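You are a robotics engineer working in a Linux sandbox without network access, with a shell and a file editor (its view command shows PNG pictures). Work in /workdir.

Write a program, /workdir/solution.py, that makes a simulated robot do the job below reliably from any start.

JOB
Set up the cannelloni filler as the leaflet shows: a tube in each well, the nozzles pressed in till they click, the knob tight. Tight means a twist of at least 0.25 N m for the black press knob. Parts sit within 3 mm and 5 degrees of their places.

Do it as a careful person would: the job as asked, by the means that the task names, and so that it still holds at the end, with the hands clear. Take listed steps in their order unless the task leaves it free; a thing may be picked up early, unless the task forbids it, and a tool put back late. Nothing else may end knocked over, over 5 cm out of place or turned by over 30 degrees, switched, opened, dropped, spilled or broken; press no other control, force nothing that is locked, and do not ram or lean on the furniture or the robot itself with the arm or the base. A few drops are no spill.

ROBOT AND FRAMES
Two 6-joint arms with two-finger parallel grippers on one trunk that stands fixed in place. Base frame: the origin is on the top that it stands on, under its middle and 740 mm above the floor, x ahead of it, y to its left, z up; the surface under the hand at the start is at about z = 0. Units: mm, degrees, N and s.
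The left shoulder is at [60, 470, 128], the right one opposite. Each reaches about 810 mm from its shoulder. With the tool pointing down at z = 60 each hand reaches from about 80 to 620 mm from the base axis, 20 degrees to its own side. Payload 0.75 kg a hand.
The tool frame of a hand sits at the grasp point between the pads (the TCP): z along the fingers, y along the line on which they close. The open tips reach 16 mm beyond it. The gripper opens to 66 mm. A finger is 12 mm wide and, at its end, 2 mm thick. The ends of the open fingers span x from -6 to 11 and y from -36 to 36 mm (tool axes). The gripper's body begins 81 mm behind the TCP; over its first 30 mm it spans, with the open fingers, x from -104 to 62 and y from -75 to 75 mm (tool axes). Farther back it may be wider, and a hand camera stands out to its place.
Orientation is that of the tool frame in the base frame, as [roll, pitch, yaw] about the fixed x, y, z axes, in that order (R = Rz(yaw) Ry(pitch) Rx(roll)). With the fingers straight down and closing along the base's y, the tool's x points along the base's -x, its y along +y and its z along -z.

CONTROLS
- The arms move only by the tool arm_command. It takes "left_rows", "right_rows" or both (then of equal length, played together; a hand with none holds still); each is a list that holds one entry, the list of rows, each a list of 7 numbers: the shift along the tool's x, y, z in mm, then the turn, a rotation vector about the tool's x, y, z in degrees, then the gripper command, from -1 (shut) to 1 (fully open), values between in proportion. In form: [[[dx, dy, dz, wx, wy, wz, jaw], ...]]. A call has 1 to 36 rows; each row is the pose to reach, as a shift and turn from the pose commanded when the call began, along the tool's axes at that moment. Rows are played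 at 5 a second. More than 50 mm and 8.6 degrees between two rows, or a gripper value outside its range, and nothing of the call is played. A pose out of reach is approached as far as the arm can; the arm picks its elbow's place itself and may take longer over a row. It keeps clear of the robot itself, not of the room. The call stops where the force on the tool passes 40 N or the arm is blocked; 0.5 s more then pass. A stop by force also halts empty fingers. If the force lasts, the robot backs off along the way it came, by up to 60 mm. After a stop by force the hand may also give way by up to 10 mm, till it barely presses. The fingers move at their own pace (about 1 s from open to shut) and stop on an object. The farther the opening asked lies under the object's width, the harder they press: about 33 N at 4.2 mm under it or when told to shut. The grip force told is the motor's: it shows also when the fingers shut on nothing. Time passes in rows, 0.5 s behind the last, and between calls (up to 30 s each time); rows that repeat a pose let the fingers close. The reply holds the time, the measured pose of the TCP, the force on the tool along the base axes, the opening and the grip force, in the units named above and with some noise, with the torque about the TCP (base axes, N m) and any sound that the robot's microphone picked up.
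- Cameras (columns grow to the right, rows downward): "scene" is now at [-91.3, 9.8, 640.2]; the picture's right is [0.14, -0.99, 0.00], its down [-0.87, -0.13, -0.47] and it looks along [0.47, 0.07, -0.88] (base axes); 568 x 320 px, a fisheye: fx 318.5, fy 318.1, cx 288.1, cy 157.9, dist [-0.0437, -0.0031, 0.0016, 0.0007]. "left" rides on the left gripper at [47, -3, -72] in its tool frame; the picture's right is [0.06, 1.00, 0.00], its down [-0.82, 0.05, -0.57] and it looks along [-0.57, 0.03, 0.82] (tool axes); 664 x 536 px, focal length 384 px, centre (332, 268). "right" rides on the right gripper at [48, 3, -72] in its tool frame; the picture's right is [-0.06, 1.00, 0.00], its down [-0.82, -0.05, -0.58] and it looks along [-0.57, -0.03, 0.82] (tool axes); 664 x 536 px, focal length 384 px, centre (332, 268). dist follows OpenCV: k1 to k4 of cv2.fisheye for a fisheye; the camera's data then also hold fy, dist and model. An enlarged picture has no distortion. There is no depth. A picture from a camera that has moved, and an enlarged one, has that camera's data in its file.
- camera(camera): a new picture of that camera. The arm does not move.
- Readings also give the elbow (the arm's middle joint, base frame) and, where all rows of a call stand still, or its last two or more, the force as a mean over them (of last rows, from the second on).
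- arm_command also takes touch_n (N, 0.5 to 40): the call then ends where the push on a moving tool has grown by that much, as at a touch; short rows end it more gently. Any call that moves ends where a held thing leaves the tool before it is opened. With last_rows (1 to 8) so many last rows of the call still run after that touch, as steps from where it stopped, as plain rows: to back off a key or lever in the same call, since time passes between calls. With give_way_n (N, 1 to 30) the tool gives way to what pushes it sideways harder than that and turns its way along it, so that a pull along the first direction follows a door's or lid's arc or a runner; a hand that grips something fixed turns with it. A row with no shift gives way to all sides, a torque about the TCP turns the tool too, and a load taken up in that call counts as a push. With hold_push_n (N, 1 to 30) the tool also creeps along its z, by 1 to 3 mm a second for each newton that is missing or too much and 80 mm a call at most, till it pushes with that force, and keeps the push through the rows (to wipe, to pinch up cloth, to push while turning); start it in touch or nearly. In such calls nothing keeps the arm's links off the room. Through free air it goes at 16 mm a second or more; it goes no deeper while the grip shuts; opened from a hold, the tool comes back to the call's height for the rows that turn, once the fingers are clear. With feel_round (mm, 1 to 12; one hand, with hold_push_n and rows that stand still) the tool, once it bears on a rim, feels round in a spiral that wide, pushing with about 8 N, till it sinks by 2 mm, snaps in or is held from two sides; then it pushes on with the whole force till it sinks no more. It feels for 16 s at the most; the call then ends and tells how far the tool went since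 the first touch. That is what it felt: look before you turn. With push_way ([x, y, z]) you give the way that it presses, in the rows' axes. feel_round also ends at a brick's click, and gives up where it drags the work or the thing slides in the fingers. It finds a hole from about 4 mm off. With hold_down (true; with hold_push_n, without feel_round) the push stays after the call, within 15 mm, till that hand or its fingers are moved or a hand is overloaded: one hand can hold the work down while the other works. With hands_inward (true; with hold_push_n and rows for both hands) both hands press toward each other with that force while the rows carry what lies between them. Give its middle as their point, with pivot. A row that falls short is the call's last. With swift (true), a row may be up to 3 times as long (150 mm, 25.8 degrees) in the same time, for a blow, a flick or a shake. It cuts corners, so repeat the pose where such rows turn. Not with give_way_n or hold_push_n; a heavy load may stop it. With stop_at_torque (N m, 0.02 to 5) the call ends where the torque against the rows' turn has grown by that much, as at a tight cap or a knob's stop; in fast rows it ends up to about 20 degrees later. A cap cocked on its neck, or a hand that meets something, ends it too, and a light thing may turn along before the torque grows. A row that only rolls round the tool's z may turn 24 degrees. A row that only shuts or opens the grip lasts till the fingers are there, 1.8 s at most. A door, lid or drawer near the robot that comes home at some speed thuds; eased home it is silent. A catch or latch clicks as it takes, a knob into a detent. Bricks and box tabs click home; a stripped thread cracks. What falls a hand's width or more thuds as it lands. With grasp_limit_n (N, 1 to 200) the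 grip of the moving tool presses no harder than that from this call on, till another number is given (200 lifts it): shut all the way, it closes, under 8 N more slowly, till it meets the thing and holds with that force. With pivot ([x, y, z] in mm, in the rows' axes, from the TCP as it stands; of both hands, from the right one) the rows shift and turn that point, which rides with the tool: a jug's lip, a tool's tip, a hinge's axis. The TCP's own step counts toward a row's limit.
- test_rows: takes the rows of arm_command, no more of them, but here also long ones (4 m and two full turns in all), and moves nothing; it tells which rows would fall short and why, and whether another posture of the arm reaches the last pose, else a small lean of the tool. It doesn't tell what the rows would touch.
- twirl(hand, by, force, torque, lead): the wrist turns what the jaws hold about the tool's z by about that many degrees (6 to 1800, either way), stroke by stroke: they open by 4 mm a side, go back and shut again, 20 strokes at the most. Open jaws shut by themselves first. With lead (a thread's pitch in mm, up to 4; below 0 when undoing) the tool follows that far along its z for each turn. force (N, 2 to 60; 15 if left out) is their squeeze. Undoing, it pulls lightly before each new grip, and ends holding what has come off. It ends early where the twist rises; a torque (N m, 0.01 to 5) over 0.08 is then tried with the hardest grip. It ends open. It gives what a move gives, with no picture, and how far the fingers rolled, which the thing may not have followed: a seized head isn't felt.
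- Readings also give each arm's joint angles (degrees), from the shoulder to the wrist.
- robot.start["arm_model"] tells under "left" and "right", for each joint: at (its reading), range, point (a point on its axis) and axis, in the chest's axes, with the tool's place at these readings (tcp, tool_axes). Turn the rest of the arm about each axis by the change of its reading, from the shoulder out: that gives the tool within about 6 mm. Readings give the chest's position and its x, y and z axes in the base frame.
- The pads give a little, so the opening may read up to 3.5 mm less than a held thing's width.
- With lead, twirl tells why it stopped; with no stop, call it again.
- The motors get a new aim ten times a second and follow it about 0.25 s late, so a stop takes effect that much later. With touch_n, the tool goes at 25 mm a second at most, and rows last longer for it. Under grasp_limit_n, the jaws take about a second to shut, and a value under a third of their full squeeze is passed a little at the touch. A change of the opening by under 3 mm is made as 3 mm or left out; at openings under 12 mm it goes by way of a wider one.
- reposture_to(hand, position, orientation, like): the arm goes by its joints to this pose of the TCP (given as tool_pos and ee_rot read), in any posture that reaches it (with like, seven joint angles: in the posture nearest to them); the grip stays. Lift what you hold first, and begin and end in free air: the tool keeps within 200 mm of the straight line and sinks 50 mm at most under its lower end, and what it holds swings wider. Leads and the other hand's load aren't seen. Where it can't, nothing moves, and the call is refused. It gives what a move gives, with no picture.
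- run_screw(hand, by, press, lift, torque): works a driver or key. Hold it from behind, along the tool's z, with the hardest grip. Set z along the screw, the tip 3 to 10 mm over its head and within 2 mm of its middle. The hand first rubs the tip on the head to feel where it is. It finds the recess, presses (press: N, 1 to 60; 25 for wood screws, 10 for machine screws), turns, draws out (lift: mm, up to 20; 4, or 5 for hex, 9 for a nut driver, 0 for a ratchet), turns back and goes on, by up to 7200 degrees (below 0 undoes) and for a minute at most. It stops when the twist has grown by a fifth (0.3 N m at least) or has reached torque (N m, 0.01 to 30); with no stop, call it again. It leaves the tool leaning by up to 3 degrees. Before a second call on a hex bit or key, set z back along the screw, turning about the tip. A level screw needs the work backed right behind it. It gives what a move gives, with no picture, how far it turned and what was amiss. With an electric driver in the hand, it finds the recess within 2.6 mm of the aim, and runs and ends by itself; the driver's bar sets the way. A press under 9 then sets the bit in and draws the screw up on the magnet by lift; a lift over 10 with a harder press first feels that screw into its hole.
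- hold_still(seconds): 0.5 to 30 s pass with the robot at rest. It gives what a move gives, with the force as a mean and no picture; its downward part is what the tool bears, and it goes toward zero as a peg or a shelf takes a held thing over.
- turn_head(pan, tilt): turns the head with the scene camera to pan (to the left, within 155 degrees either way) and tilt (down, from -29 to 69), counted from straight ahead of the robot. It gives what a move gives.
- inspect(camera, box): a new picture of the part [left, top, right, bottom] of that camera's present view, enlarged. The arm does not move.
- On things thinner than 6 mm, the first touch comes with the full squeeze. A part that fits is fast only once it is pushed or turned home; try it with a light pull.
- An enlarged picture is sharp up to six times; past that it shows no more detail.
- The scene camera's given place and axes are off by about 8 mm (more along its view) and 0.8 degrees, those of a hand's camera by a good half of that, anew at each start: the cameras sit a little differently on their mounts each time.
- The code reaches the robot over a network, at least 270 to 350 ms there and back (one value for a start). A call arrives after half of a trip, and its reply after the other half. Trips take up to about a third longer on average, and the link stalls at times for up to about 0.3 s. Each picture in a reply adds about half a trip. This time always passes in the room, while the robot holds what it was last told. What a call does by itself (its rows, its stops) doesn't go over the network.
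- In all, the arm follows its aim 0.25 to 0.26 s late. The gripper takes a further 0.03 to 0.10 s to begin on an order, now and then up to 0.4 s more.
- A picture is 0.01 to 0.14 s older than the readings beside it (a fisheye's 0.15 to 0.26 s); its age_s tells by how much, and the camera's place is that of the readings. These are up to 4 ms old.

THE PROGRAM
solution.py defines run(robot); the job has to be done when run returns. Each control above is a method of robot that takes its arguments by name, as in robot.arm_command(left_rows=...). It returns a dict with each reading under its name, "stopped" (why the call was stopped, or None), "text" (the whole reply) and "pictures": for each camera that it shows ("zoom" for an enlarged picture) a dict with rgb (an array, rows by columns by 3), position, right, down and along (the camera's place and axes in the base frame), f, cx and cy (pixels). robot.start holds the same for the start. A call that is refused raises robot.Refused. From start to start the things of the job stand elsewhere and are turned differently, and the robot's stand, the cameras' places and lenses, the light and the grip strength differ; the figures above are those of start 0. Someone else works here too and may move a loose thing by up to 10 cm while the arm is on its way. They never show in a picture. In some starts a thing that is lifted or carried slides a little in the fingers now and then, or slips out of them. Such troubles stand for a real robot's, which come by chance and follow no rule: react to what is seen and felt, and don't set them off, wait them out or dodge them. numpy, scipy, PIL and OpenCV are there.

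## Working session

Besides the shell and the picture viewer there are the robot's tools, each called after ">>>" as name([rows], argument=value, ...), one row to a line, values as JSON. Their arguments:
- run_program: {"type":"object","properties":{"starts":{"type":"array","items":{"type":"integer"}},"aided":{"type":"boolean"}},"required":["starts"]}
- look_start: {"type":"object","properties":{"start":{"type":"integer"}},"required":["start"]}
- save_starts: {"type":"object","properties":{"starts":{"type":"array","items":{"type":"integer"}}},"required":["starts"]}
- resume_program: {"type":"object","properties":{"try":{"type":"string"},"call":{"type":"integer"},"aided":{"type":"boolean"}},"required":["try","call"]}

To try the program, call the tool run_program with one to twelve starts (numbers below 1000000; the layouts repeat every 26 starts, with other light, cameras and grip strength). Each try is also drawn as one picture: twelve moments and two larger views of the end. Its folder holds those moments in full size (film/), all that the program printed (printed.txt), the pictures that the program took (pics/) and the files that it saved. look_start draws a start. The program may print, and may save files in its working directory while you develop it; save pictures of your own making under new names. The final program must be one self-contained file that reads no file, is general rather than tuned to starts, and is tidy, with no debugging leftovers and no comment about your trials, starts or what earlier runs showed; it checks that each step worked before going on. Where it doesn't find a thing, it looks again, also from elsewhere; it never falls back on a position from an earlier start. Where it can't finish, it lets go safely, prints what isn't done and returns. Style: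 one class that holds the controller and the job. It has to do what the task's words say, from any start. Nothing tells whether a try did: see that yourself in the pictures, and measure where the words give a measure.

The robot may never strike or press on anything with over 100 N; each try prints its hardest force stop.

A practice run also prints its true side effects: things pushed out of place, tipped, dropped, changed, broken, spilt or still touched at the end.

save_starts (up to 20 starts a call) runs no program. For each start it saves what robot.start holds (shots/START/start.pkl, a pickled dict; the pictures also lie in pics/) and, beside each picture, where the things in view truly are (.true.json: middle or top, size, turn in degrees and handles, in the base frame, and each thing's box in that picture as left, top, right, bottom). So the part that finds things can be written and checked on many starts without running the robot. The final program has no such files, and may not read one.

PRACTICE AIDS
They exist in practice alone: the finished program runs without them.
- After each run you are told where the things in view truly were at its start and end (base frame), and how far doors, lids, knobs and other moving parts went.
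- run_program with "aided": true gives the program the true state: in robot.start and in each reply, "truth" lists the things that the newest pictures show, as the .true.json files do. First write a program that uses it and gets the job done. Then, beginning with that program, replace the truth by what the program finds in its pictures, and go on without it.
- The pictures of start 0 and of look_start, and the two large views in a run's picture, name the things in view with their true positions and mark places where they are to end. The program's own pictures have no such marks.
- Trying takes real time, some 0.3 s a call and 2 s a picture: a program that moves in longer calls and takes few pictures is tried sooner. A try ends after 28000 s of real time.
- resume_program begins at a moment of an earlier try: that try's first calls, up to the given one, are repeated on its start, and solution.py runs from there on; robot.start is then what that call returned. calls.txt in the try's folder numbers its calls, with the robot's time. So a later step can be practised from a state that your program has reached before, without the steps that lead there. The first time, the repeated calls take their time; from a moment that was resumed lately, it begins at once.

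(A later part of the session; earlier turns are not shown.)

```bash
cd /workdir && wc -l src/*.py && cat src/1_geometry.py src/2_vision.py
```

```text
  313 src/1_geometry.py
  279 src/2_vision.py
  321 src/3_arm.py
  305 src/4_see.py
  615 src/5_job.py
 1833 total
"""Sets up the cannelloni filler as its leaflet shows.

The head camera finds the parts. Pictures of the filler's base calibrate both arms and their
cameras. Each part is then looked at from close by, picked up, measured in the grip, put in its
place and checked there. Lengths are in mm, angles in degrees, and poses are 4 x 4 matrices.
"""
from collections import Counter
from types import SimpleNamespace as Record

import cv2
import numpy as np
from scipy.spatial import ConvexHull
from scipy.spatial.transform import Rotation

X, Y, Z = 0, 1, 2
norm = np.linalg.norm


# ---- Poses. All of these also take stacks of their arguments.

def shift(x=0.0, y=0.0, z=0.0):
    offset = np.stack(np.broadcast_arrays(x, y, z), -1)
    pose = np.tile(np.eye(4), offset.shape[:-1] + (1, 1))
    pose[..., :3, 3] = offset
    return pose


def turn(axis, angle):
    angle = np.radians(np.asarray(angle, float))
    pose = np.tile(np.eye(4), angle.shape + (1, 1))
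    i, j = (axis + 1) % 3, (axis + 2) % 3
    pose[..., i, i] = pose[..., j, j] = np.cos(angle)
    pose[..., j, i], pose[..., i, j] = np.sin(angle), -np.sin(angle)
    return pose


def inverse(pose):
    return np.linalg.inv(pose)


def twist(vector):
    """The pose given by a shift and a rotation vector."""
    vector = np.array(vector, float)
    pose = shift(vector[..., 0], vector[..., 1], vector[..., 2])
    pose[..., :3, :3] = Rotation.from_rotvec(vector[..., 3:], degrees=True).as_matrix()
    return pose


def untwist(pose):
    rotation = Rotation.from_matrix(pose[..., :3, :3]).as_rotvec(degrees=True)
    return np.concatenate([pose[..., :3, 3], rotation], -1)


def apply(pose, points):
    moved = np.atleast_2d(points) @ pose[..., :3, :3].swapaxes(-1, -2) + pose[..., None, :3, 3]
    return moved if np.ndim(points) > 1 else moved[..., 0, :]


def tilt_of(pose):
    return np.degrees(np.arccos(np.clip(pose[..., 2, 2], -1, 1)))


# ---- The arms.

SIDE = {'left': -1.0, 'right': 1.0}
UPPER_ARM, FOREARM, HAND = np.array([59.6, 0.0, 300.0]), 300.0, 199.65
STRAIGHT = np.degrees(np.arctan2(UPPER_ARM[X], UPPER_ARM[Z]))  # the elbow's angle when the arm is stretched
JOINT_RANGE = np.array([[-100, 100], [-60, 68], [20, 165], [-110, 110], [15, 122], [-171, 171]], float)
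CAMERA_MOUNT = {'left': twist([47.2, -2.3, -70.5, -28.15, -26.45, 83.65]),
                'right': twist([47.1, 3.7, -71.8, -26.9, -28.55, 90.2])}
PAD = np.array([2.5, 0.0, 12.0])  # where the fingers touch what they hold, in the tool frame
AXLE = PAD * [0, 0, 1]  # the same place, on the axis of the wrist's last joint
ELBOW = np.array([15.0, 0.0, 295.0])  # the middle of the elbow's back, in the upper arm's frame
LINK_RADIUS = 36.0
FULL_OPENING = 66.0


def shoulder(hand):
    return np.array([60.0, -470.0 * SIDE[hand], 128.0])


def links(hand, q):
    """Poses of the upper arm, the forearm, the wrist and the tool at the joint angles q."""
    side = SIDE[hand]
    upper = shift(*shoulder(hand)) @ turn(Z, side * q[..., 0]) @ turn(Y, q[..., 1])
    fore = upper @ shift(*UPPER_ARM) @ turn(Y, q[..., 2])
    wrist = fore @ shift(z=FOREARM) @ turn(Z, side * q[..., 3]) @ turn(Y, q[..., 4])
    return upper, fore, wrist, wrist @ turn(Z, side * q[..., 5]) @ shift(z=HAND)


def forward(hand, q):
    return links(hand, q)[3]


def backward(hand, tool, least=0.0):
    """Joint angles for a pose of the tool. Out of reach, the arm points at it with the elbow at its least angle."""
    side, length = SIDE[hand], norm(UPPER_ARM)
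    w = tool[..., :3, 3] - HAND * tool[..., :3, 2] - shoulder(hand)
    yaw = np.degrees(np.arctan2(w[..., 1], w[..., 0]))
    bend = np.arccos(np.clip(((w * w).sum(-1) - length ** 2 - FOREARM ** 2) / (2 * length * FOREARM), -1, 1))
    bend = np.maximum(bend, np.radians(least - STRAIGHT))
    pitch = np.arctan2(np.hypot(w[..., 0], w[..., 1]), w[..., 2]) \
        - np.arctan2(FOREARM * np.sin(bend), length + FOREARM * np.cos(bend))
    q2, q3 = np.degrees(pitch) - STRAIGHT, np.degrees(bend) + STRAIGHT
    m = (turn(Z, yaw) @ turn(Y, q2 + q3)).swapaxes(-1, -2) @ tool
    q4 = np.degrees(np.arctan2(m[..., 1, 2], m[..., 0, 2]))
    q6 = np.degrees(np.arctan2(m[..., 2, 1], -m[..., 2, 0]))
    return np.stack([side * yaw, q2, q3, side * q4, tilt_of(m), side * q6], -1)


def joint_margin(q):
    return np.minimum(q - JOINT_RANGE[:, 0], JOINT_RANGE[:, 1] - q).min(-1)


def gravity_load(hand, q):
    """The torque (N m) that the arm's own weight puts on each joint."""
    def energy(q):
        upper, fore, wrist, _ = links(hand, q)
        return 9.81e-3 * (0.8 * apply(upper, 0.6 * UPPER_ARM) + 0.7 * apply(fore, [0, 0, 150])
                          + 0.8 * apply(wrist, [0, 0, 90]))[..., Z]
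    q = q[..., None, :]
    return (energy(q - 0.5 * np.eye(6)) - energy(q + 0.5 * np.eye(6))) / np.radians(1)


# ---- Shapes. Each has edges for the cameras, and solids that hide things and can be hit.

def circle(r, z, x=0.0, y=0.0, lobe=0.0):
    count = int(np.clip(2 * r, 24, 96)) if not lobe else 64
    a = (np.arange(count) + 0.5) * 2 * np.pi / count
    radius, slope = r + lobe * np.cos(8 * a), -8 * lobe * np.sin(8 * a)
    out, round_ = np.c_[np.cos(a), np.sin(a), 0 * a], np.c_[-np.sin(a), np.cos(a), 0 * a]
    return np.c_[[x, y, z] + radius[:, None] * out, round_ + (slope / radius)[:, None] * out]


def line(a, b, count):
    a, b = np.array(a, float), np.array(b, float)
    t = (np.arange(count)[:, None] + 0.5) / count
    return np.c_[a + t * (b - a), np.tile((b - a) / norm(b - a), (count, 1))]


def loop(corners, count):
    return np.vstack([line(a, b, count) for a, b in zip(corners, np.roll(corners, -1, 0))])


def six(r):
    return [(r * np.cos(k * np.pi / 3), r * np.sin(k * np.pi / 3)) for k in range(6)]


def box(x0, x1, y0, y1, z0, z1):
    return np.array([(x, y, z) for z in (z0, z1) for x, y in ((x0, y0), (x1, y0), (x1, y1), (x0, y1))], float)


def make_shape(edges=(), cones=(), solids=(), hulls=(), **traits):
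    """cones: (x, y, z0, r0, z1, r1); solids: rings (x, y, r_in, r_out, z0, z1); hulls: their corners."""
    skin = [np.array(corners, float) for corners in hulls]
    for x, y, _, r, z0, z1 in solids:
        heights = np.linspace(z0, z1, 2 + int((z1 - z0) / 20))
        skin += [circle(r, z, x, y)[::3, :3] for z in heights]
    skin = np.vstack(skin)
    middle = (skin.min(0) + skin.max(0)) / 2
    traits = {'middle': np.array([0, 0, middle[Z]]), 'colour': None, 'clear': False, 'reversible': False, **traits}
    return Record(edges=np.vstack([np.zeros((0, 6)), *edges]), cones=cones, skin=skin, centre=middle,
                  radius=norm(skin - middle, axis=1).max(), solids=np.array(solids, float).reshape(-1, 6),
                  hulls=[np.unique(ConvexHull(c).equations.round(6), axis=0) for c in hulls], **traits)


def pipe(r_in, r_out, height, **traits):
    return make_shape([circle(r, z) for r in (r_in, r_out) for z in (0, height)],
                      [(0, 0, 0, r_out, height, r_out)], [(0, 0, r_in, r_out, 0, height)], reversible=True, lean=90, **traits)


def distance(shape, points):
    """How far the points, given in the shape's frame, lie outside it."""
    x, y, r_in, r_out, z0, z1 = shape.solids.T[:, :, None]
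    r = np.hypot(points[:, X] - x, points[:, Y] - y)
    across = np.maximum(r - r_out, np.where(r_in > 0, r_in - r, -r_out))
    along = np.maximum(z0 - points[:, Z], points[:, Z] - z1)
    gaps = np.where((across > 0) & (along > 0), np.hypot(across, along), np.maximum(across, along))
    return np.vstack([gaps] + [(points @ h[:, :3].T + h[:, 3]).max(1) for h in shape.hulls]).min(0)


def hides(shape, points, eye, grow):
    """Which of the points the shape, grown a little, hides from the eye (all in its frame)."""
    ray = eye - points
    ray[abs(ray) < 1e-6] = 1e-6
    x, y, r_in, r_out, z0, z1 = shape.solids.T[:, :, None]
    a, b = (z0 - grow - points[:, Z]) / ray[:, Z], (z1 + grow - points[:, Z]) / ray[:, Z]
    t0, t1 = np.maximum(np.minimum(a, b), 0), np.minimum(np.maximum(a, b), 1)
    dx, dy = points[:, X] - x, points[:, Y] - y
    nearest = np.clip(-(dx * ray[:, X] + dy * ray[:, Y]) / (ray[:, X] ** 2 + ray[:, Y] ** 2), t0, t1)
    r0, r1, r_min = (np.hypot(dx + t * ray[:, X], dy + t * ray[:, Y]) for t in (t0, t1, nearest))
    hidden = ((t1 > t0) & (r_min < r_out + grow) & (np.maximum(r0, r1) > r_in - grow)).any(0)
    for planes in shape.hulls:
        speed = ray @ planes[:, :3].T
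        t = (grow - planes[:, 3] - points @ planes[:, :3].T) / np.where(abs(speed) < 1e-9, 1e-9, speed)
        hidden |= np.where(speed < 0, t, 0).max(1).clip(0) < np.where(speed >= 0, t, 1).min(1).clip(None, 1)
    return hidden


FINGER_TIP = np.array([(x, y, 17) for x in (-3, 7.5) for y in (0, 2.5)]
                      + [(x, y, -20) for x in (-16, 15) for y in (3.6, 18)])
FINGER_ROOT = np.vstack([FINGER_TIP[4:], [(x, y, z) for x, z in ((-33, -45), (27, -40), (-33, -70), (25, -70))
                                          for y in (5, 26)]])


def fingers(opening):
    edges, hulls = [], []
    for side in (-1, 1):
        def put(points):
            return (np.array(points) + [0, opening / 2, 0]) * [1, side, 1]
        edges += [line(*put([(7.15, 1.63, 17.93), (14.89, 17.82, -20)]), 24),
                  line(*put([(1.84, -0.1, 16.9), (-1.81, -0.13, 16.88)]), 6),
                  line(*put([(-2.79, -0.02, 15.77), (-15.79, 3.62, -20)]), 24)]
        hulls += [put(FINGER_TIP), put(FINGER_ROOT)]
    return make_shape(edges, hulls=hulls)


WELL_CIRCLE, WELL_TOP, ROD_TOP = 50.0, 30.0, 199.0


def nozzle_disc(filled=(), rim=True, **traits):
    """The disc with nozzles in the holes of these numbers. Behind the barrel its rim doesn't show."""
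    edges = [circle(16, 30), loop([(x, y, 30) for x, y in six(8.3)], 4)] + rim * [circle(78, 0), circle(78, 15), circle(72, 15)]
    solids = [(0, 0, 7.2, 78, 0, 8), (0, 0, 72, 78, 0, 15), (0, 0, 7.2, 16, 0, 30)]
    for number, (x, y) in enumerate(six(WELL_CIRCLE)):
        edges += [circle(12, 22, x, y), circle(8.3, 23, x, y)] if number in filled else [circle(8.35, 8, x, y)]
        solids += [(x, y, 8.3, 12, 8, 22.5)] * (number in filled)
    return make_shape(edges, rim * [(0, 0, 0, 78, 15, 78)], solids, **traits)


BLOCK = box(-46, 46, -67.5, 67.5, 0, 35)
SHEET = apply(turn(Y, 30.4), box(0, 4, -211.5, 211.5, 0, 302))

# colour: as the cameras see it. count: how many there are. spin: the turn about its axis after
# which it looks the same (0: any). rests: the ways it can lie on the table, as the axis' tilt and the
# middle's height. lean: the greatest tilt at which it is looked for on other things. marks: points that
# show its colour. reversible: it is the same with either end up.
SHAPES = {
    'base': make_shape(
        [circle(r, WELL_TOP, x, y) for x, y in six(WELL_CIRCLE) for r in (16.4, 19.6)]
        + [circle(87.9, 14.1), circle(89.75, 11.5), circle(89.75, 1.9)],
        [(x, y, 19, 19.6, WELL_TOP, 19.6) for x, y in six(WELL_CIRCLE)],
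        [(x, y, 16.4, 19.6, 14, WELL_TOP) for x, y in six(WELL_CIRCLE)]
        + [(0, 0, 0, 89.75, 1.9, 11.5), (0, 0, 0, 87.9, 1.9, 14.1), (0, 0, 0, 8, 14, 149), (0, 0, 0, 5, 149, ROD_TOP)],
        colour='blue', count=1, spin=60, rests=[(0, 20)], middle=np.array([0, 0, 20.0]),
        marks=np.array([(x, y, 26) for x, y in six(33) + six(67)])),
    'leaflet': make_shape(
        [line(SHEET[0], SHEET[3], 60), line(SHEET[0], SHEET[4], 60), line(SHEET[3], SHEET[7], 60)],
        hulls=[np.vstack([SHEET, SHEET * [1, 1, 0]])], colour='pale', count=1, spin=360, rests=[(0, 0)],
        middle=np.zeros(3), marks=apply(turn(Y, 30.4), [(0, y, 20) for y in range(-195, 200, 30)])),
    'block': make_shape(
        [loop(BLOCK[4:], 16), loop(BLOCK[:4], 10)] + [circle(8.7, 35, x, y)[::2] for x in (-25, 25) for y in (-45.5, 0, 45.5)],
        hulls=[BLOCK], colour='pale', count=1, spin=180, rests=[(0, 17.5)],
        marks=np.array([(x, y, 35) for x in (-40, 0, 40) for y in (-60, -23, 23, 60)])),
    'disc': nozzle_disc(colour='pale', count=1, spin=60, rests=[(0, 15)], lean=45,
                        marks=np.array([(x, y, 8) for x, y in six(30) + six(68)])),
    'piston': make_shape(
        [circle(66, 0), circle(66, 8), circle(15, 40), circle(5.6, 40)], [(0, 0, 0, 66, 8, 66), (0, 0, 10, 15, 40, 15)],
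        [(0, 0, 5.6, 66, 0, 8), (0, 0, 5.6, 15, 0, 40)], colour='blue', count=1, spin=0, rests=[(0, 20)], lean=45,
        marks=np.array([(x, y, 8) for x, y in six(25) + six(58)])),
    'barrel': make_shape(
        [circle(r, z) for r, z in ((66.8, 55), (71, 55), (71, 0))], [], [(0, 0, 66.8, 71, 0, 55)],
        colour='pale', count=1, spin=0, rests=[(0, 27.5), (90, 71)], lean=60, clear=True, reversible=True,
        marks=circle(69, 54)[::6, :3]),
    'tube': pipe(11.55, 14, 90, colour='pale', count=6, spin=0, rests=[(0, 45), (90, 14)],
                 marks=np.array([(x, y, z) for x, y in six(7)[::2] for z in (8, 30, 50, 70)])),
    'sleeve': pipe(8.7, 14, 96, colour='black', count=1, spin=0, rests=[(0, 48), (90, 14)],
                   marks=np.array([(x, y, z) for x, y in six(7)[::2] for z in (8, 35, 60, 88)])),
    'nozzle': make_shape(
        [circle(5.5, 0), circle(4.05, 0), circle(6, 28), circle(12, 28), circle(12, 42), circle(8.3, 43)],
        [(0, 0, 0, 5.5, 18, 8.2), (0, 0, 18, 8.2, 28, 8.2), (0, 0, 28, 12, 42, 12)],
        [(0, 0, 4.5, 5.5, 0, 9), (0, 0, 5.2, 6.8, 9, 18), (0, 0, 6, 8.2, 18, 28), (0, 0, 8.3, 12, 28, 42.5)],
        colour='red', count=6, spin=0, rests=[(77, 10.3), (180, 21.5), (0, 21.5)], lean=180,
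        middle=np.array([0, 0, 21.5]),
        marks=np.array([(x, y, z) for r, z in ((2, 4), (4, 14), (5, 24), (9, 36)) for x, y in six(r)[::2]])),
    'knob': make_shape(
        [circle(19.7, 19, lobe=-1.1), circle(19.7, 5.3, lobe=-1.1), circle(4.7, 19), circle(10, 0), circle(4.7, 0)], [],
        [(0, 0, 4.7, 19.5, 5.3, 19), (0, 0, 4.7, 10, 0, 5.3)],
        colour='black', count=1, spin=45, rests=[(0, 9.5), (180, 9.5), (90, 19.2)], lean=180,
        marks=np.array([(x, y, z) for x, y in six(13) for z in (8, 16)])),
}
ARM_BASE = make_shape(solids=[(0, 0, 0, 75, 0, 160), (0, 0, 0, 108, 0, 22)], hulls=[box(-220, 0, -60, 60, 0, 70)])
SHOULDER_ZONE = make_shape(solids=[(0, 0, 0, 102, 75, 215)])  # the robot keeps its hands out of it
ARM_LINKS = [make_shape(hulls=[box(*size)]) for size in
             ((-35, 75, -38, 38, -30, 335), (-35, 35, -35, 35, -30, 335), (-45, 45, -45, 45, 0, 70), (-130, 65, -80, 80, -135, 18))]
HEAD_POLE = make_shape(solids=[(0, 0, 0, 52, 0, 70)],
                       hulls=[np.vstack([box(-25, 25, -22, 22, 0, 1), box(-150, -85, -22, 22, 540, 541)])])


def stuffed(*size):
    """Balls (x, y, z, radius) that fill a box, with its corners."""
    corners = box(*size)
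    r = np.ptp(corners, axis=0).min() / 2
    axes = [np.linspace(a + r, b - r, 1 + int(np.ceil((b - a - 2 * r) / (1.3 * r)))) for a, b in zip(size[::2], size[1::2])]
< truncated lines 302-326 >
...it."""
    rgb = np.ascontiguousarray(picture['rgb'][..., :3])
    hue, saturation, value = cv2.split(cv2.cvtColor(cv2.GaussianBlur(rgb, (0, 0), 0.8), cv2.COLOR_RGB2HSV))
    green = (hue > 36) & (hue < 85) & (saturation > 45)
    red = ((hue < 9) | (hue > 168)) & (saturation > 120) & (value > 45)
    blue = (hue > 100) & (hue < 125) & (saturation > 130) & (value > 45)
    level = np.median(value[green]) if green.any() else 128
    colours = {'green': green, 'red': red, 'blue': blue, 'black': (value < 0.45 * level) & ~red & ~(green & (value > 35)),
               'pale': ((value > 0.55 * level) | (hue < 32) & (saturation > 70) & (value > 25)) & ~green & ~red & ~blue}
    return Record(rgb=rgb, image=cv2.GaussianBlur(rgb.astype(np.float32), (0, 0), 0.8), colours=colours, fields={},
                  f=picture['f'], centre=np.array([picture['cx'], picture['cy']]) - 0.5, pose=pose, blockers=list(blockers))


def project(view, points):
    """The pixels of points, and whether each lies in the picture."""
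    local = (points - view.pose[:3, 3]) @ view.pose[:3, :3]
    pixels = local[..., :2] / np.maximum(local[..., 2:], 1) * view.f + view.centre
    return pixels, ((pixels > 3) & (pixels < np.array(view.rgb.shape[1::-1]) - 4)).all(-1) & (local[..., 2] > 10)


def in_sight(view, points):
    seen = project(view, points)[1]
    for shape, pose in view.blockers:
        if seen.any() and not shape.clear:
            back = inverse(pose)
            seen[seen] = ~hides(shape, apply(back, points[seen]), apply(back, view.pose[:3, 3]), 0.8)
    return seen


def has_colour(view, colour, points, spread=1):
    mask = cv2.dilate(view.colours[colour].view(np.uint8), np.ones((spread, spread), np.uint8))
    pixels, inside = project(view, points)
    column, row = np.moveaxis(np.where(inside[..., None], pixels, 0).round().astype(int), -1, 0)
    return (mask[row, column] > 0) & inside


def outline(view, shape, pose):
    """Points with tangents, in the shape's frame, along those of its edges that the view shows."""
    eye = apply(inverse(pose), view.pose[:3, 3])
    edges = [shape.edges]
    for x, y, z0, r0, z1, r1 in shape.cones:
        cosine = (r0 + (r1 - r0) / (z1 - z0) * (eye[Z] - z0)) / max(np.hypot(eye[X] - x, eye[Y] - y), 1e-6)
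        for side in (-1, 1) if abs(cosine) < 0.95 else ():
            a = np.arctan2(eye[Y] - y, eye[X] - x) + side * np.arccos(cosine)
            ends = [(x + r * np.cos(a), y + r * np.sin(a), z) for z, r in ((z0, r0), (z1, r1))]
            edges.append(line(*ends, int(np.clip((z1 - z0) / 2.5, 3, 24))))
    edges = np.vstack(edges)
    if shape.solids.size and not shape.clear or len(shape.hulls) == 1:
        edges = edges[~hides(shape, edges[:, :3], eye, -0.3)]
    return edges[in_sight(view, apply(pose, edges[:, :3]))]


def edge_field(view, coarseness):
    """The direction of the edges, as a double angle, in a picture made so many times smaller."""
    if coarseness not in view.fields:
        small = cv2.resize(view.image, None, fx=1 / coarseness, fy=1 / coarseness, interpolation=cv2.INTER_AREA)
        gx, gy = (cv2.Sobel(small, cv2.CV_32F, *axis) / 8 for axis in ((1, 0), (0, 1)))
        field = np.dstack([(gx * gx - gy * gy).sum(2), 2 * (gx * gy).sum(2)]) / ((gx * gx + gy * gy).sum(2) + 40)[..., None]
        view.fields[coarseness] = np.pad(cv2.GaussianBlur(field, (0, 0), 1.0), ((1, 1), (1, 1), (0, 0)))
    return view.fields[coarseness]


def rate(view, shape, poses, blur):
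    """How well the picture's edges run along the shape's, to within blur mm, for many like poses."""
    edges = outline(view, shape, poses[0])
    if len(edges) < 12:
        return np.zeros(len(poses))
    edges = edges[np.linspace(0, len(edges) - 1, min(len(edges), 110)).astype(int)].astype(np.float32)
    poses = (inverse(view.pose) @ poses).astype(np.float32)
    points, tangents = apply(poses, edges[:, :3]), edges[:, 3:] @ poses[:, :3, :3].swapaxes(1, 2)
    coarseness = 2 ** (max(0, round(2 * np.log2(blur * view.f / max(points[0, :, Z].mean(), 30) / 1.5))) / 2)
    field = edge_field(view, coarseness)
    rays = points[..., :2] / np.maximum(points[..., 2:], 1)
    dx, dy = np.moveaxis(tangents[..., :2] - rays * tangents[..., 2:], -1, 0)
    cells = ((rays * view.f + view.centre + 0.5) / coarseness + 1).astype(int)
    found = field[cells[..., 1].clip(0, field.shape[0] - 1), cells[..., 0].clip(0, field.shape[1] - 1)]
    return ((found[..., 0] * (dy * dy - dx * dx) - 2 * found[..., 1] * dx * dy) / (dx * dx + dy * dy + 1e-9)).mean(1)


def nearest_edges(view, pixels, normals, reach):
    """How far along each normal the likeliest edge lies, and whether there is one."""
    steps = np.arange(-reach - 1, reach + 1.01, 0.5)
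    profile = 0
    for aside in (-1.5, 0, 1.5):
        at = pixels[:, None] + steps[:, None] * normals[:, None] + aside * normals[:, None, ::-1] * [-1, 1]
        profile = profile + cv2.remap(view.image, at.astype(np.float32), None, cv2.INTER_LINEAR,
                                      borderMode=cv2.BORDER_REPLICATE) / 3
    slope, steps = norm(profile[:, 2:] - profile[:, :-2], axis=2), steps[1:-1]
    middle = slope[:, 1:-1]
    peaks = (middle >= slope[:, 2:]) & (middle > slope[:, :-2]) & (middle > 3.5)
    merit = peaks * np.minimum(middle, 25) * np.exp(-0.5 * (steps[1:-1] / (0.8 * reach)) ** 2)
    best, each = merit.argmax(1) + 1, np.arange(len(pixels))
    a, b, c = (slope[each, best + k] for k in (-1, 0, 1))
    return steps[best] + 0.25 * (a - c) / np.minimum(a - 2 * b + c, -1e-6), merit.max(1) > 0


def refine(view, shape, guess, frame, sigma, start=np.zeros(6), reaches=(8, 6, 5, 4, 3, 3, 2, 2)):
    """Fits a pose that differs from the guess by about sigma along and about the axes of the frame."""
    change, weight, rest = np.array(start, float), 1 / np.square(sigma), inverse(frame) @ guess
    fit = Record(pose=guess, share=0.0, count=0, merit=0.0, change=change, information=np.zeros((6, 6)))
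    for reach in reaches:
        moved = frame @ twist(change)
        pose = moved @ rest
        edges = outline(view, shape, pose)
        if len(edges) < 12:
            return fit
        points = apply(pose, edges[:, :3])
        pixels = project(view, points)[0]
        normals = (project(view, points + 0.1 * edges[:, 3:] @ pose[:3, :3].T)[0] - pixels)[:, ::-1] * [1, -1]
        normals /= norm(normals, axis=1, keepdims=True) + 1e-9
        offsets, found = nearest_edges(view, pixels, normals, reach)
        trust = found * np.clip(1 - (offsets / reach) ** 2, 0, 1) ** 2
        depth = (points - view.pose[:3, 3]) @ view.pose[:3, Z]
        pull = np.c_[normals * view.f, -(normals * (pixels - view.centre)).sum(1)] @ view.pose[:3, :3].T / depth[:, None]

        def slopes(axes, origin):
            return np.c_[pull @ axes, np.radians(np.cross(points - origin, pull)) @ axes]
        j = slopes(frame[:3, :3], moved[:3, 3])
        change += np.linalg.solve(j.T @ (j * trust[:, None]) + np.diag(weight), j.T @ (trust * offsets) - weight * change)
    j, hits = slopes(pose[:3, :3], pose[:3, 3]), found & (abs(offsets) < 1.2)
    return Record(pose=frame @ twist(change) @ rest, share=hits.mean(), count=hits.sum(), change=change,
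                  merit=hits.sum() - 0.5 * (~hits).sum() - weight @ change ** 2, information=j.T @ (j * trust[:, None]))


def locate(view, shape, guess, frame, sigma, blur=2.0, tries=2500):
    """As refine, after a search through many poses round the guess."""
    noise = np.random.default_rng(0).normal(size=(tries, 6)) * sigma
    noise[0] = 0
    rest = inverse(frame) @ guess
    scores = rate(view, shape, frame @ twist(noise) @ rest, blur)
    starts = []
    for seed in noise[np.argsort(-scores)[:8]]:
        near = seed + 0.2 * noise[:tries // 12]
        scores = rate(view, shape, frame @ twist(near) @ rest, blur / 2)
        starts.append((scores.max(), near[scores.argmax()]))
    starts = [np.zeros(6)] + [start for _, start in sorted(starts, key=lambda pair: -pair[0])[:4]]
    return max((refine(view, shape, guess, frame, sigma, start) for start in starts), key=lambda fit: fit.merit)


def about_middle(shape, pose):
    """The frame at a shape's middle, with the base frame's axes."""
    return shift(*apply(pose, shape.middle))


def overturned(shape, pose):
    return pose @ shift(*shape.middle) @ turn(Y, 180) @ shift(*-shape.middle)


def at_rest(shape, pose):
    """Whether a pose is one in which the shape lies on the table."""
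    return any(abs(tilt_of(pose) - tilt) < 4 and abs(apply(pose, shape.middle)[Z] - height) < 4 for tilt, height in shape.rests)


def resting(shape, rest, yaw=0.0):
    """The pose of a shape that lies on the table over the origin."""
    return shift(z=rest[1]) @ turn(Z, yaw) @ turn(Y, rest[0]) @ shift(*-shape.middle)


def grid(area, spacing):
    return np.stack(np.meshgrid(np.arange(*area[:2], spacing), np.arange(*area[2:], spacing), [0.0]), -1).reshape(-1, 3)


def area_round(point, reach):
    return (point[:2, None] + [-reach, reach]).ravel()


def spacing_for(shape):
    return 3.0 if shape.radius < 60 else 5.0


def relief(things, area):
    """A function that tells how high the (shape, pose) pairs rise at points of the area: -inf where there is none."""
    cells = grid(area, 2.0)
    heights = np.full(len(cells), -np.inf, np.float32)
    for shape, pose in things:
        skin = apply(pose, shape.skin)
        near = np.flatnonzero(((cells > skin.min(0)) & (cells < skin.max(0)))[:, :2].all(1))
        for z in np.arange(1, skin[:, Z].max(), 2) if len(near) else ():
            inside = near[distance(shape, apply(inverse(pose), cells[near] + [0, 0, z])) < 0.5]
            heights[inside] = heights[inside].clip(z + 1)
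    heights = heights.reshape(-1, len(np.arange(*area[:2], 2.0)))
    return lambda x, y: heights[((y - area[2] + 1) / 2).astype(int).clip(0, heights.shape[0] - 1),
                                ((x - area[0] + 1) / 2).astype(int).clip(0, heights.shape[1] - 1)]


def table_poses(view, shape, rests, area, yaws=None):
    """The ways that the shape may lie on the table: each a pose over the origin, and its likely shifts."""
    spacing = spacing_for(shape)
    spots = grid(area, spacing)
    for rest in rests:
        period = shape.spin if rest[0] in (0, 180) else 180 if shape.reversible else 360
        hub = apply(resting(shape, rest), shape.marks[0]) if rest[0] in (0, 180) else np.array([0, 0, rest[1]])
        spread = 2 * int(view.f * (spacing + shape.spin / 8) / norm(view.pose[:3, 3])) + 3
        likely = spots[has_colour(view, shape.colour, spots + hub, spread)] if shape.radius < 60 else spots[project(view, spots)[1]]
        for yaw in np.arange(0, max(period, 1), 120 * spacing / shape.radius) if yaws is None else yaws:
            yield resting(shape, rest, yaw), likely


def perched_poses(view, shape, things, area):
    """As table_poses, for the ways that it may lie on the other things or lean on them."""
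    spacing, small = spacing_for(shape), shape.radius < 60
    ground = relief(things, area + shape.radius * np.array([-1, 1, -1, 1]))
    spots = grid(area, spacing)
    columns = spots[:, None] + np.arange(10, 200, 6)[:, None] * [0, 0, 1]
    spots = spots[(has_colour(view, shape.colour, columns) if small else project(view, columns)[1]).any(1)].astype(np.float32)
    step = 140 * spacing / shape.radius
    for tilt in np.arange(0, shape.lean + step / 2, step) if len(spots) else ():
        for yaw in np.linspace(0, 360, 1 + int(360 * abs(np.sin(np.radians(tilt))) / step), endpoint=False):
            pose = resting(shape, (tilt, 0), yaw)
            x, y, z = apply(pose, shape.skin).astype(np.float32).T
            under = z < np.percentile(z, 60)
            heights = (ground(spots[:, :1] + x[under], spots[:, 1:2] + y[under]) - z[under]).max(1)
            yield pose, np.c_[spots[:, :2], heights.clip(-z.min())][heights > -z.min() - 3]


def sightings(view, shape, candidates):
    """The few of the candidate poses that the picture bears out best."""
    scored = []
    for pose, likely in candidates:
        marks, rays = apply(pose, shape.marks), likely + pose[:3, 3] - view.pose[:3, 3]
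        if shape.clear:  # seen edge-on, its rims would match any straight line
            likely = likely[abs(rays @ pose[:3, Z]) > 0.3 * norm(rays, axis=1)]
        near = likely[has_colour(view, shape.colour, likely[:, None] + marks[::len(marks) // 2], 5).any(1)]
        share = has_colour(view, shape.colour, near[:, None] + marks, 5).mean(1)
        keep = share > max(0.45, 0.7 * share.max(initial=0) if shape.count == 1 else 0)
        near, share = near[keep], share[keep]
        cells = (near[:, :2] // 90) @ [1, 1000]
        for cell in np.unique(cells):
            order = np.flatnonzero(cells == cell)
            order = order[np.argsort(-share[order], kind='stable')][:300]
            poses = shift(*near[order].T) @ pose
            scores = rate(view, shape, poses, 0.7 * spacing_for(shape)) * share[order]
            scored += [(scores[i], poses[i]) for i in np.argsort(-scores)[:10] if scores[i] > 0.15]
    best = []
    for _, pose in sorted(scored, key=lambda pair: -pair[0]):
        if len(best) < shape.count + 3 and all(norm(apply(pose - other, shape.middle)) > 14 for other in best):
            best.append(pose)
    return best


def quality(view, shape, fit):
    """From 0 to 1: how well the picture's edges and colours bear a fit out."""
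    marks = apply(fit.pose, shape.marks)
    marks = marks[in_sight(view, marks)]
    colour = has_colour(view, shape.colour, marks, 3).mean() if len(marks) else 0.5
    return fit.share * colour * rate(view, shape, fit.pose[None], 0.3)[0].clip(0) ** 0.5 * min(1, fit.count / 25)


def stands_free(view, shape, pose):
    """Whether the picture shows the table all round a shape's outline, and not inside it."""
    inside = np.zeros(view.rgb.shape[:2], np.uint8)
    cv2.fillConvexPoly(inside, silhouette(view, shape, pose), 1)
    ring = abs(cv2.distanceTransform(1 - inside, cv2.DIST_L2, 3) - 4) < 2
    green = view.colours['green']
    return inside.any() and ring.any() and green[ring].mean() > 0.85 and green[inside > 0].mean() < 0.3


def silhouette(view, shape, pose):
    return cv2.convexHull(project(view, apply(pose, shape.skin))[0].clip(-3000, 3000).astype(np.int32))


def convincing(shape):
    """The quality that a fit needs; nothing else on the table is red."""
    return 0.33 if shape.colour == 'red' else 0.45


def unexplained(view, shape, twins=False):
    """The pixels of the shape's colour, less those of large known things that could be mistaken for it, or also of its twins."""
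    mask = view.colours[shape.colour].astype(np.uint8)
    for other, pose in view.blockers:
        large = min(shape.radius, other.radius) > 60 and not other.clear
        if large and other.colour == shape.colour or twins and other is shape:
            cv2.fillConvexPoly(mask, silhouette(view, other, pose), 0)
    return mask > 0
```

```bash
cd /workdir && cat src/4_see.py
```

```text
    # ---- Looking.

    def missing(self, kind):
        return SHAPES[kind].count - sum(thing.kind == kind for thing in self.things)

    def without(self, view, *left_out):
        """The view with all known things but these as what may hide something."""
        others = [(thing.shape, thing.pose) for thing in self.things if not any(thing is out for out in left_out)]
        return Record(**{**vars(view), 'blockers': view.blockers + others})

    def hand_view(self, arm):
        picture = self.robot.camera(camera=arm.hand)['pictures'][arm.hand]
        tool = self.tool(arm)
        if arm.held:
            arm.held.pose = tool @ inverse(arm.grip)
        others = [other for other in self.arms if other is not arm]
        return make_view(picture, tool @ arm.mount, [(fingers(self.width(arm)), tool)] + self.robot_parts(others))

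    def head_views(self):
        """The whole table in three enlarged pictures of the head camera, with both arms out of the way."""
        for arm in self.arms:
            self.park(arm)
        if abs(np.array(self.reply['head pan, tilt']) - [0, self.head_tilt]).max() > 1:
            self.reply = self.robot.turn_head(pan=0, tilt=self.head_tilt)
        views = []
        for left in (30, 154, 278):
            picture = self.robot.inspect(camera='scene', box=[left, 30, left + 260, 290])['pictures']['zoom']
            pose = shift(*picture['position'])
            pose[:3, :3] = np.c_[picture['right'], picture['down'], picture['along']]
            views.append(make_view(picture, self.head_error @ pose, self.robot_parts(self.arms)))
        return views

    def collides(self, shape, pose):
        """Whether a thing at the pose would stick in a wall or in another thing; off the table, in one of its kind."""
        skin = apply(pose, shape.skin)
        if skin[:, X].max() > self.table[1] + 15 or skin[:, Y].min() < self.table[2] - 15:
            return True
        others = [(thing.shape, thing.pose) for thing in self.things if thing.shape is shape or at_rest(shape, pose)]
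        for other, where in others + self.robot_parts([]):
            between = inverse(where) @ pose
            if norm(apply(between, shape.centre) - other.centre) < shape.radius + other.radius:
                inner, outer = (s.centre + 0.75 * (s.skin - s.centre) for s in (shape, other))
                if min(distance(other, apply(between, inner)).min(), distance(shape, apply(inverse(between), outer)).min()) < -0.5:
                    return True
                if norm(apply(between, shape.middle) - other.middle) < 18:
                    return True
        return False

    def on_table(self, view, kind, area):
        """Fits of a kind of thing as it is set out; a lost part may lie in any way, and has to show more plainly."""
        shape, lost = SHAPES[kind], kind in self.lost
        view.colours = {**view.colours, shape.colour: unexplained(view, shape)}
        if kind == 'leaflet':
            fits = [locate(view, shape, pose, about_middle(shape, pose), [7, 7, 3, 0.3, 0.3, 1.5], tries=1200)
                    for pose in sightings(view, shape, table_poses(view, shape, shape.rests, area, np.arange(-9, 10, 3)))]
        else:
            fits = [refine(view, shape, pose, about_middle(shape, pose), [4, 4, 0.5, 0.2, 0.2, 10], reaches=(5, 4, 3, 3, 2, 2))
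                    for pose in sightings(view, shape, table_poses(view, shape, shape.rests[:None if lost else 1], area))]
        for fit in fits:
            fit.quality = quality(view, shape, fit)
            fit.quality += 0.25 * (lost and fit.share > 0.7 and stands_free(view, shape, fit.pose))
            fit.sure = fit.quality > 0.55 or not lost
        return fits

    def seated(self, view, kind):
        """Fits of a lost part that has dropped into one of its places. As these are few, less quality will do."""
        anchor, slots = self.slots(kind)
        fits = [locate(view, SHAPES[kind], seat, seat, [1.5, 1.5, 3, 1.5, 1.5, 8], blur=1.5, tries=1200) for seat in anchor.pose @ slots]
        for fit in fits:
            fit.quality, fit.sure = quality(view, SHAPES[kind], fit) + 0.15, True
        return [fit for fit in fits if fit.share > 0.66]

    def perched(self, view, kind):
        """Fits of a lost part that lies on other things, near where it was lost."""
        shape = SHAPES[kind]
        view.colours = {**view.colours, shape.colour: unexplained(view, shape, twins=True)}
        poses = sightings(view, shape, perched_poses(view, shape, self.supports(), area_round(self.lost[kind], 180)))
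        fits = [locate(view, shape, pose, about_middle(shape, pose), [3, 3, 4, 4, 4, 10], blur=1.5, tries=1200) for pose in poses]
        for fit in fits:
            fit.quality, fit.sure = quality(view, shape, fit) - 0.05, False
        return [fit for fit in fits if fit.share > 0.66]

    def supports(self):
        return [(thing.shape, thing.pose) for thing in self.things if thing.kind != 'leaflet']

    def discover(self, views, kinds, area=None, witnesses=()):
        """Adds the missing things of these kinds that the views show. Doubtful ones have to show in a witness, too."""
        for kind in filter(self.missing, kinds):
            shape, fits = SHAPES[kind], []
            for view in views:
                fits += self.on_table(self.without(view), kind, self.table if area is None else area)
                if kind in self.lost and kind == self.to_do()[0]:
                    fits += self.seated(self.without(view), kind)
                if kind in self.lost and witnesses:
                    fits += self.perched(self.without(view), kind)
            for fit in sorted(fits, key=lambda fit: -fit.quality):
                thing, middle = Record(kind=kind, shape=shape, pose=fit.pose, placed=False), apply(fit.pose, shape.middle)
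                mirage = len(views) > 1 and any(kind == what and norm(middle - where) < 20 for what, where in self.mirages)
                if fit.quality < convincing(shape) or not self.missing(kind) or mirage or self.collides(shape, fit.pose):
                    continue
                if fit.sure or self.borne_out([view for view in witnesses if self.shown(view, thing) > 0.4], thing):
                    self.things.append(thing)
                else:
                    self.hunches.append(middle)

    def borne_out(self, views, thing):
        fits = (self.refit(view, thing, 3) for view in views)
        return any(fit.quality > convincing(thing.shape) and norm(fit.change[:2]) < 10 for fit in fits)

    def measure_table(self, views):
        """Takes the table's extent from its colour."""
        spots = grid([-60, 1000, -900, 900], 10).reshape(180, -1, 3)
        green = np.any([has_colour(view, 'green', spots) for view in views], 0)
        xs, ys = spots[0, green.sum(0) > 15, X], spots[green.sum(1) > 15, 0, Y]
        if len(xs) > 40 and len(ys) > 60:
            self.table = np.array([xs.min(), xs.max(), ys.min(), ys.max()])

    def refit(self, view, thing, spread):
        """Fits a loose thing, about spread mm from where it is thought to be."""
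        view = self.without(view, thing)
        rise, lean = (1.5, 0.4) if at_rest(thing.shape, thing.pose) else (spread, spread)
        fit = locate(view, thing.shape, thing.pose, about_middle(thing.shape, thing.pose),
                     [spread, spread, rise, lean, lean, 2 * spread], blur=spread / 3, tries=1200)
        fit.quality = quality(view, thing.shape, fit)
        return fit

    def shown(self, view, thing):
        """The share of a thing that the view should show."""
        return in_sight(self.without(view, thing), apply(thing.pose, thing.shape.marks)).mean()

    def survey(self, views=None):
        """Forgets the loose parts that are no longer where they were, and finds all that the head camera shows."""
        views = views or self.head_views()
        for thing in [thing for kind in STEPS for thing in self.loose(kind)]:
            telling = [view for view in views if self.shown(view, thing) > 0.6]
            if telling and not self.borne_out(telling, thing):
                self.forget(thing)
        self.hunches = []
        self.discover(views, LARGE_FIRST)
        return views

    def forget(self, thing):
        self.things = [other for other in self.things if other is not thing]
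        self.lost[thing.kind] = apply(thing.pose, thing.shape.middle)

    def disbelieve(self, thing):
        """Forgets a part that isn't where it seemed to be; the head camera alone won't do to find it there again."""
        self.forget(thing)
        self.mirages.append((thing.kind, self.lost[thing.kind]))

    def viewpoints(self, arm, point, ranges, gap):
        """Joint angles from which the hand camera has the point in the free upper part of its picture."""
        azimuth, tilt, lean, away = (v.ravel() for v in np.meshgrid(AZIMUTHS[::2], (5, 20, 35), (-20, 0, 20), ranges))
        tools = turn(Z, azimuth) @ turn(Y, 180 + tilt) @ turn(X, lean)
        seen = apply(tools @ arm.mount, [0, 0, 0]) + away[:, None] * ((tools @ arm.mount)[:, :3, :3] @ [0, -0.37, 0.93])
        q = self.solve(arm, shift(*(point - seen).T) @ tools)
        q = q[joint_margin(q - arm.offset) > 4]
        gaps, heights = self.clearance(arm, q, FULL_OPENING)
        return q[(gaps > gap) & (heights > 115)]

    def doubts(self, views):
        """Spots on the table and on the things, and how much each is worth a look after these views."""
        spots = grid(self.table, 15)
        spots[:, Z] = relief([(thing.shape, thing.pose) for thing in self.things if thing.kind != 'leaflet'],
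                             self.table)(spots[:, X], spots[:, Y]).clip(0) + 10
        for shape, pose in [(thing.shape, thing.pose) for thing in self.things] + self.robot_parts([]):
            spots = spots[distance(shape, apply(inverse(pose), spots)) > 8]
        spots = spots[(spots[:, X] > 0) & (np.min([norm(spots - shoulder(hand), axis=1) for hand in SIDE], 0) < 720)]
        doubt = np.where(np.any([in_sight(self.without(view), spots) for view in views], 0), 0.01, 1.0)
        doubt /= 1 + (norm(spots - self.base.pose[:3, 3], axis=1) / 200) ** 2
        for place in [self.lost[kind] for kind in filter(self.missing, self.lost)] + self.hunches[:3]:
            doubt += 0.5 / (1 + (norm((spots - place)[:, :2], axis=1) / 100) ** 4)
        return spots, doubt

    def search(self, views=None):
        """Looks for missing parts: with the head camera, then with the hands where that one can't see."""
        views = self.survey(views)
        spots, doubt = self.doubts(views)
        for _ in range(14):
            if not any(map(self.missing, STEPS)):
                return
            best = spots[np.argmax([doubt[norm(spots - spot, axis=1) < 70].sum() for spot in spots])]
            options = [(arm, q) for arm in self.arms for q in self.viewpoints(arm, best, (220, 300), 20)]
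            arm, q = max(options, key=lambda option: self.prospect(*option, spots, doubt), default=(None, None))
            if arm and self.attempt(self.travel, arm, q, FULL_OPENING):
                view = self.hand_view(arm)
                self.discover([view], LARGE_FIRST, witnesses=views)
                views = views + [view]
                doubt[in_sight(self.without(view), spots)] *= 0.05
            doubt[norm(spots - best, axis=1) < 40] *= 0.2
        self.mirages = []
        for kind in filter(self.missing, STEPS):
            self.lost[kind] = self.base.pose[:3, 3]

    def prospect(self, arm, q, spots, doubt):
        """How much doubt about the spots a picture from these joint angles would settle."""
        tool = self.tool(arm, q)
        view = Record(pose=tool @ arm.mount, f=384, centre=np.array([332, 268]), rgb=np.empty((330, 664, 0)), blockers=[])
        likely = np.argsort(-doubt)[:120]
        return doubt[likely][in_sight(self.without(view), spots[likely])].sum()

    def loose(self, kind):
        return [thing for thing in self.things if thing.kind == kind and not thing.placed]

    # ---- Calibration.

    def note(self, arm, view, fit, of_base):
        """Keeps a measured pose of the base or of the fingers for the calibration."""
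        floor = np.diag(1 / np.square([0.4, 0.4, 0.5, 0.15, 0.15, 0.15]))
        values, vectors = np.linalg.eigh(floor - floor @ np.linalg.solve(floor + fit.information, floor))
        self.evidence.append(Record(arm=arm, reading=self.reading(arm), seen=inverse(view.pose) @ fit.pose, of_base=of_base,
                                    weight=(vectors * np.sqrt(values.clip(0))).T))

    def calibrate(self):
        """Fits the base's place and each arm's joint offsets, stand and camera mount to the evidence."""
        groups = [(arm, [e for e in self.evidence if e.arm is arm]) for arm in self.arms]
        groups = [(arm, group) for arm, group in groups if group]
        prior = np.r_[20, 20, 5, np.tile([1, 0.8, 0.8, 3, 3, 3, 1, 1, 1, 3, 2, 4.3, 0.4, 0.4, 0.4], 2)]
        first = self.first_base

        def adopt(x):
            self.base.pose = shift(*x[:2]) @ first @ turn(Z, x[2])
            for arm, values in zip(self.arms, x[3:].reshape(2, 15)):
                arm.offset, arm.stand, arm.mount = values[:6], values[6:9], CAMERA_MOUNT[arm.hand] @ twist(values[9:])

        def misfit(x):
            adopt(x)
            errors = []
            for arm, group in groups:
                base = inverse(self.tool(arm, np.array([e.reading for e in group]) + arm.offset)) @ self.base.pose
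                wanted = inverse(arm.mount) @ np.where([[[e.of_base]] for e in group], base, np.eye(4))
                gaps = untwist(inverse(np.array([e.seen for e in group])) @ wanted)
                errors.append((np.array([e.weight for e in group]) @ gaps[..., None])[..., 0])
            return np.vstack(errors)

        before = [arm.offset.copy() for arm in self.arms]
        x, trust = np.zeros(33), 1.0
        for _ in range(7 if groups else 0):
            errors = misfit(x)
            slopes = np.array([(trust * (misfit(x + 0.01 * unit) - errors)).ravel() / 0.01 for unit in np.eye(33)])
            x -= np.linalg.solve(slopes @ slopes.T + np.diag(prior ** -2), slopes @ (trust * errors).ravel() + x / prior ** 2)
            trust = (1 + (norm(misfit(x), axis=1, keepdims=True) / 6) ** 2) ** -0.5
        adopt(x)
        for arm, offset in zip(self.arms, before):
            arm.goal = arm.goal + arm.offset - offset

    def calibrate_arm(self, arm):
        """Looks at the base from several postures; the first pictures also show where the fingers are."""
        options = self.viewpoints(arm, apply(self.base.pose, [0, 0, 20]), (230, 300), 28)
        spread = options * [1, 1, 0.7, 1, 1.3, 0.5]
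        chosen = [np.argmin(norm(spread - spread.mean(0), axis=1))]
        while len(chosen) < 10:
            chosen.append(np.argmax(norm(spread[:, None] - spread[chosen], axis=2).min(1)))
        chosen[1:6] = sorted(chosen[1:6], key=lambda i: options[i, 5])
        good, finger_views = 0, 0
        for q in options[chosen]:
            self.travel(arm, q, FULL_OPENING)
            view = self.hand_view(arm)
            fit = locate(self.without(view, self.base), self.base.shape, self.base.pose, view.pose,
                         np.array([9, 9, 9, 3, 3, 5]) * (1 if good < 3 else 0.5), blur=4.0, tries=6000)
            if fit.share > 0.78 and fit.count > 150:
                self.note(arm, view, fit, True)
                good += 1
            if finger_views < 3:
                view.blockers = []
                fit = locate(view, fingers(self.width(arm)), self.tool(arm), view.pose, [3, 2, 4, 0.4, 0.4, 0.4], blur=0.8)
                if fit.share > 0.75:
                    self.note(arm, view, fit, False)
                    finger_views += 1
            self.calibrate()
            if good == 6:
                return
        if good < 4:
            raise RuntimeError('the %s camera does not make out the base' % arm.hand)

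    def prepare(self):
        """Gets the arms out of the way, finds everything on the table and calibrates arms and cameras."""
        for arm in self.arms:
            self.follow(arm, [arm.goal - [0, 18, 0, 0, 0, 0], PARKED], 42.0)
            self.restate_order(arm)
        for tilt, ahead in ((62, 0), (62, 22), (62, -22), (57, 0), (65, 0)):  # the camera's place is least sure along its view
            self.things, self.head_tilt, self.head_error = [], tilt, shift(*apply(turn(Y, tilt), [ahead, 0, 0]))
            views = self.head_views()
            self.measure_table(views)
            self.discover(views, FIXTURES)
            if not any(map(self.missing, FIXTURES)):
                break
        if self.missing('base'):
            raise RuntimeError("the filler's base is not in sight")
        self.base = self.the('base')
        self.first_base = shift(*self.base.pose[:2, 3]) @ turn(Z, untwist(self.base.pose)[5])
        self.survey(views)
        for arm in self.arms:
            self.calibrate_arm(arm)
        fits = [locate(view, self.base.shape, self.base.pose, view.pose, [8, 8, 12, 0.8, 0.8, 0.8], blur=3.0) for view in views]
        correction = self.base.pose @ inverse(max(fits, key=lambda fit: fit.merit).pose)
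        self.head_error = correction @ self.head_error
        for view in views:
            view.pose = correction @ view.pose
        self.things, self.lost = [self.base], {}
        self.measure_table(views)
        self.discover(views, FIXTURES)
        self.search(views)
        self.ready = True
```

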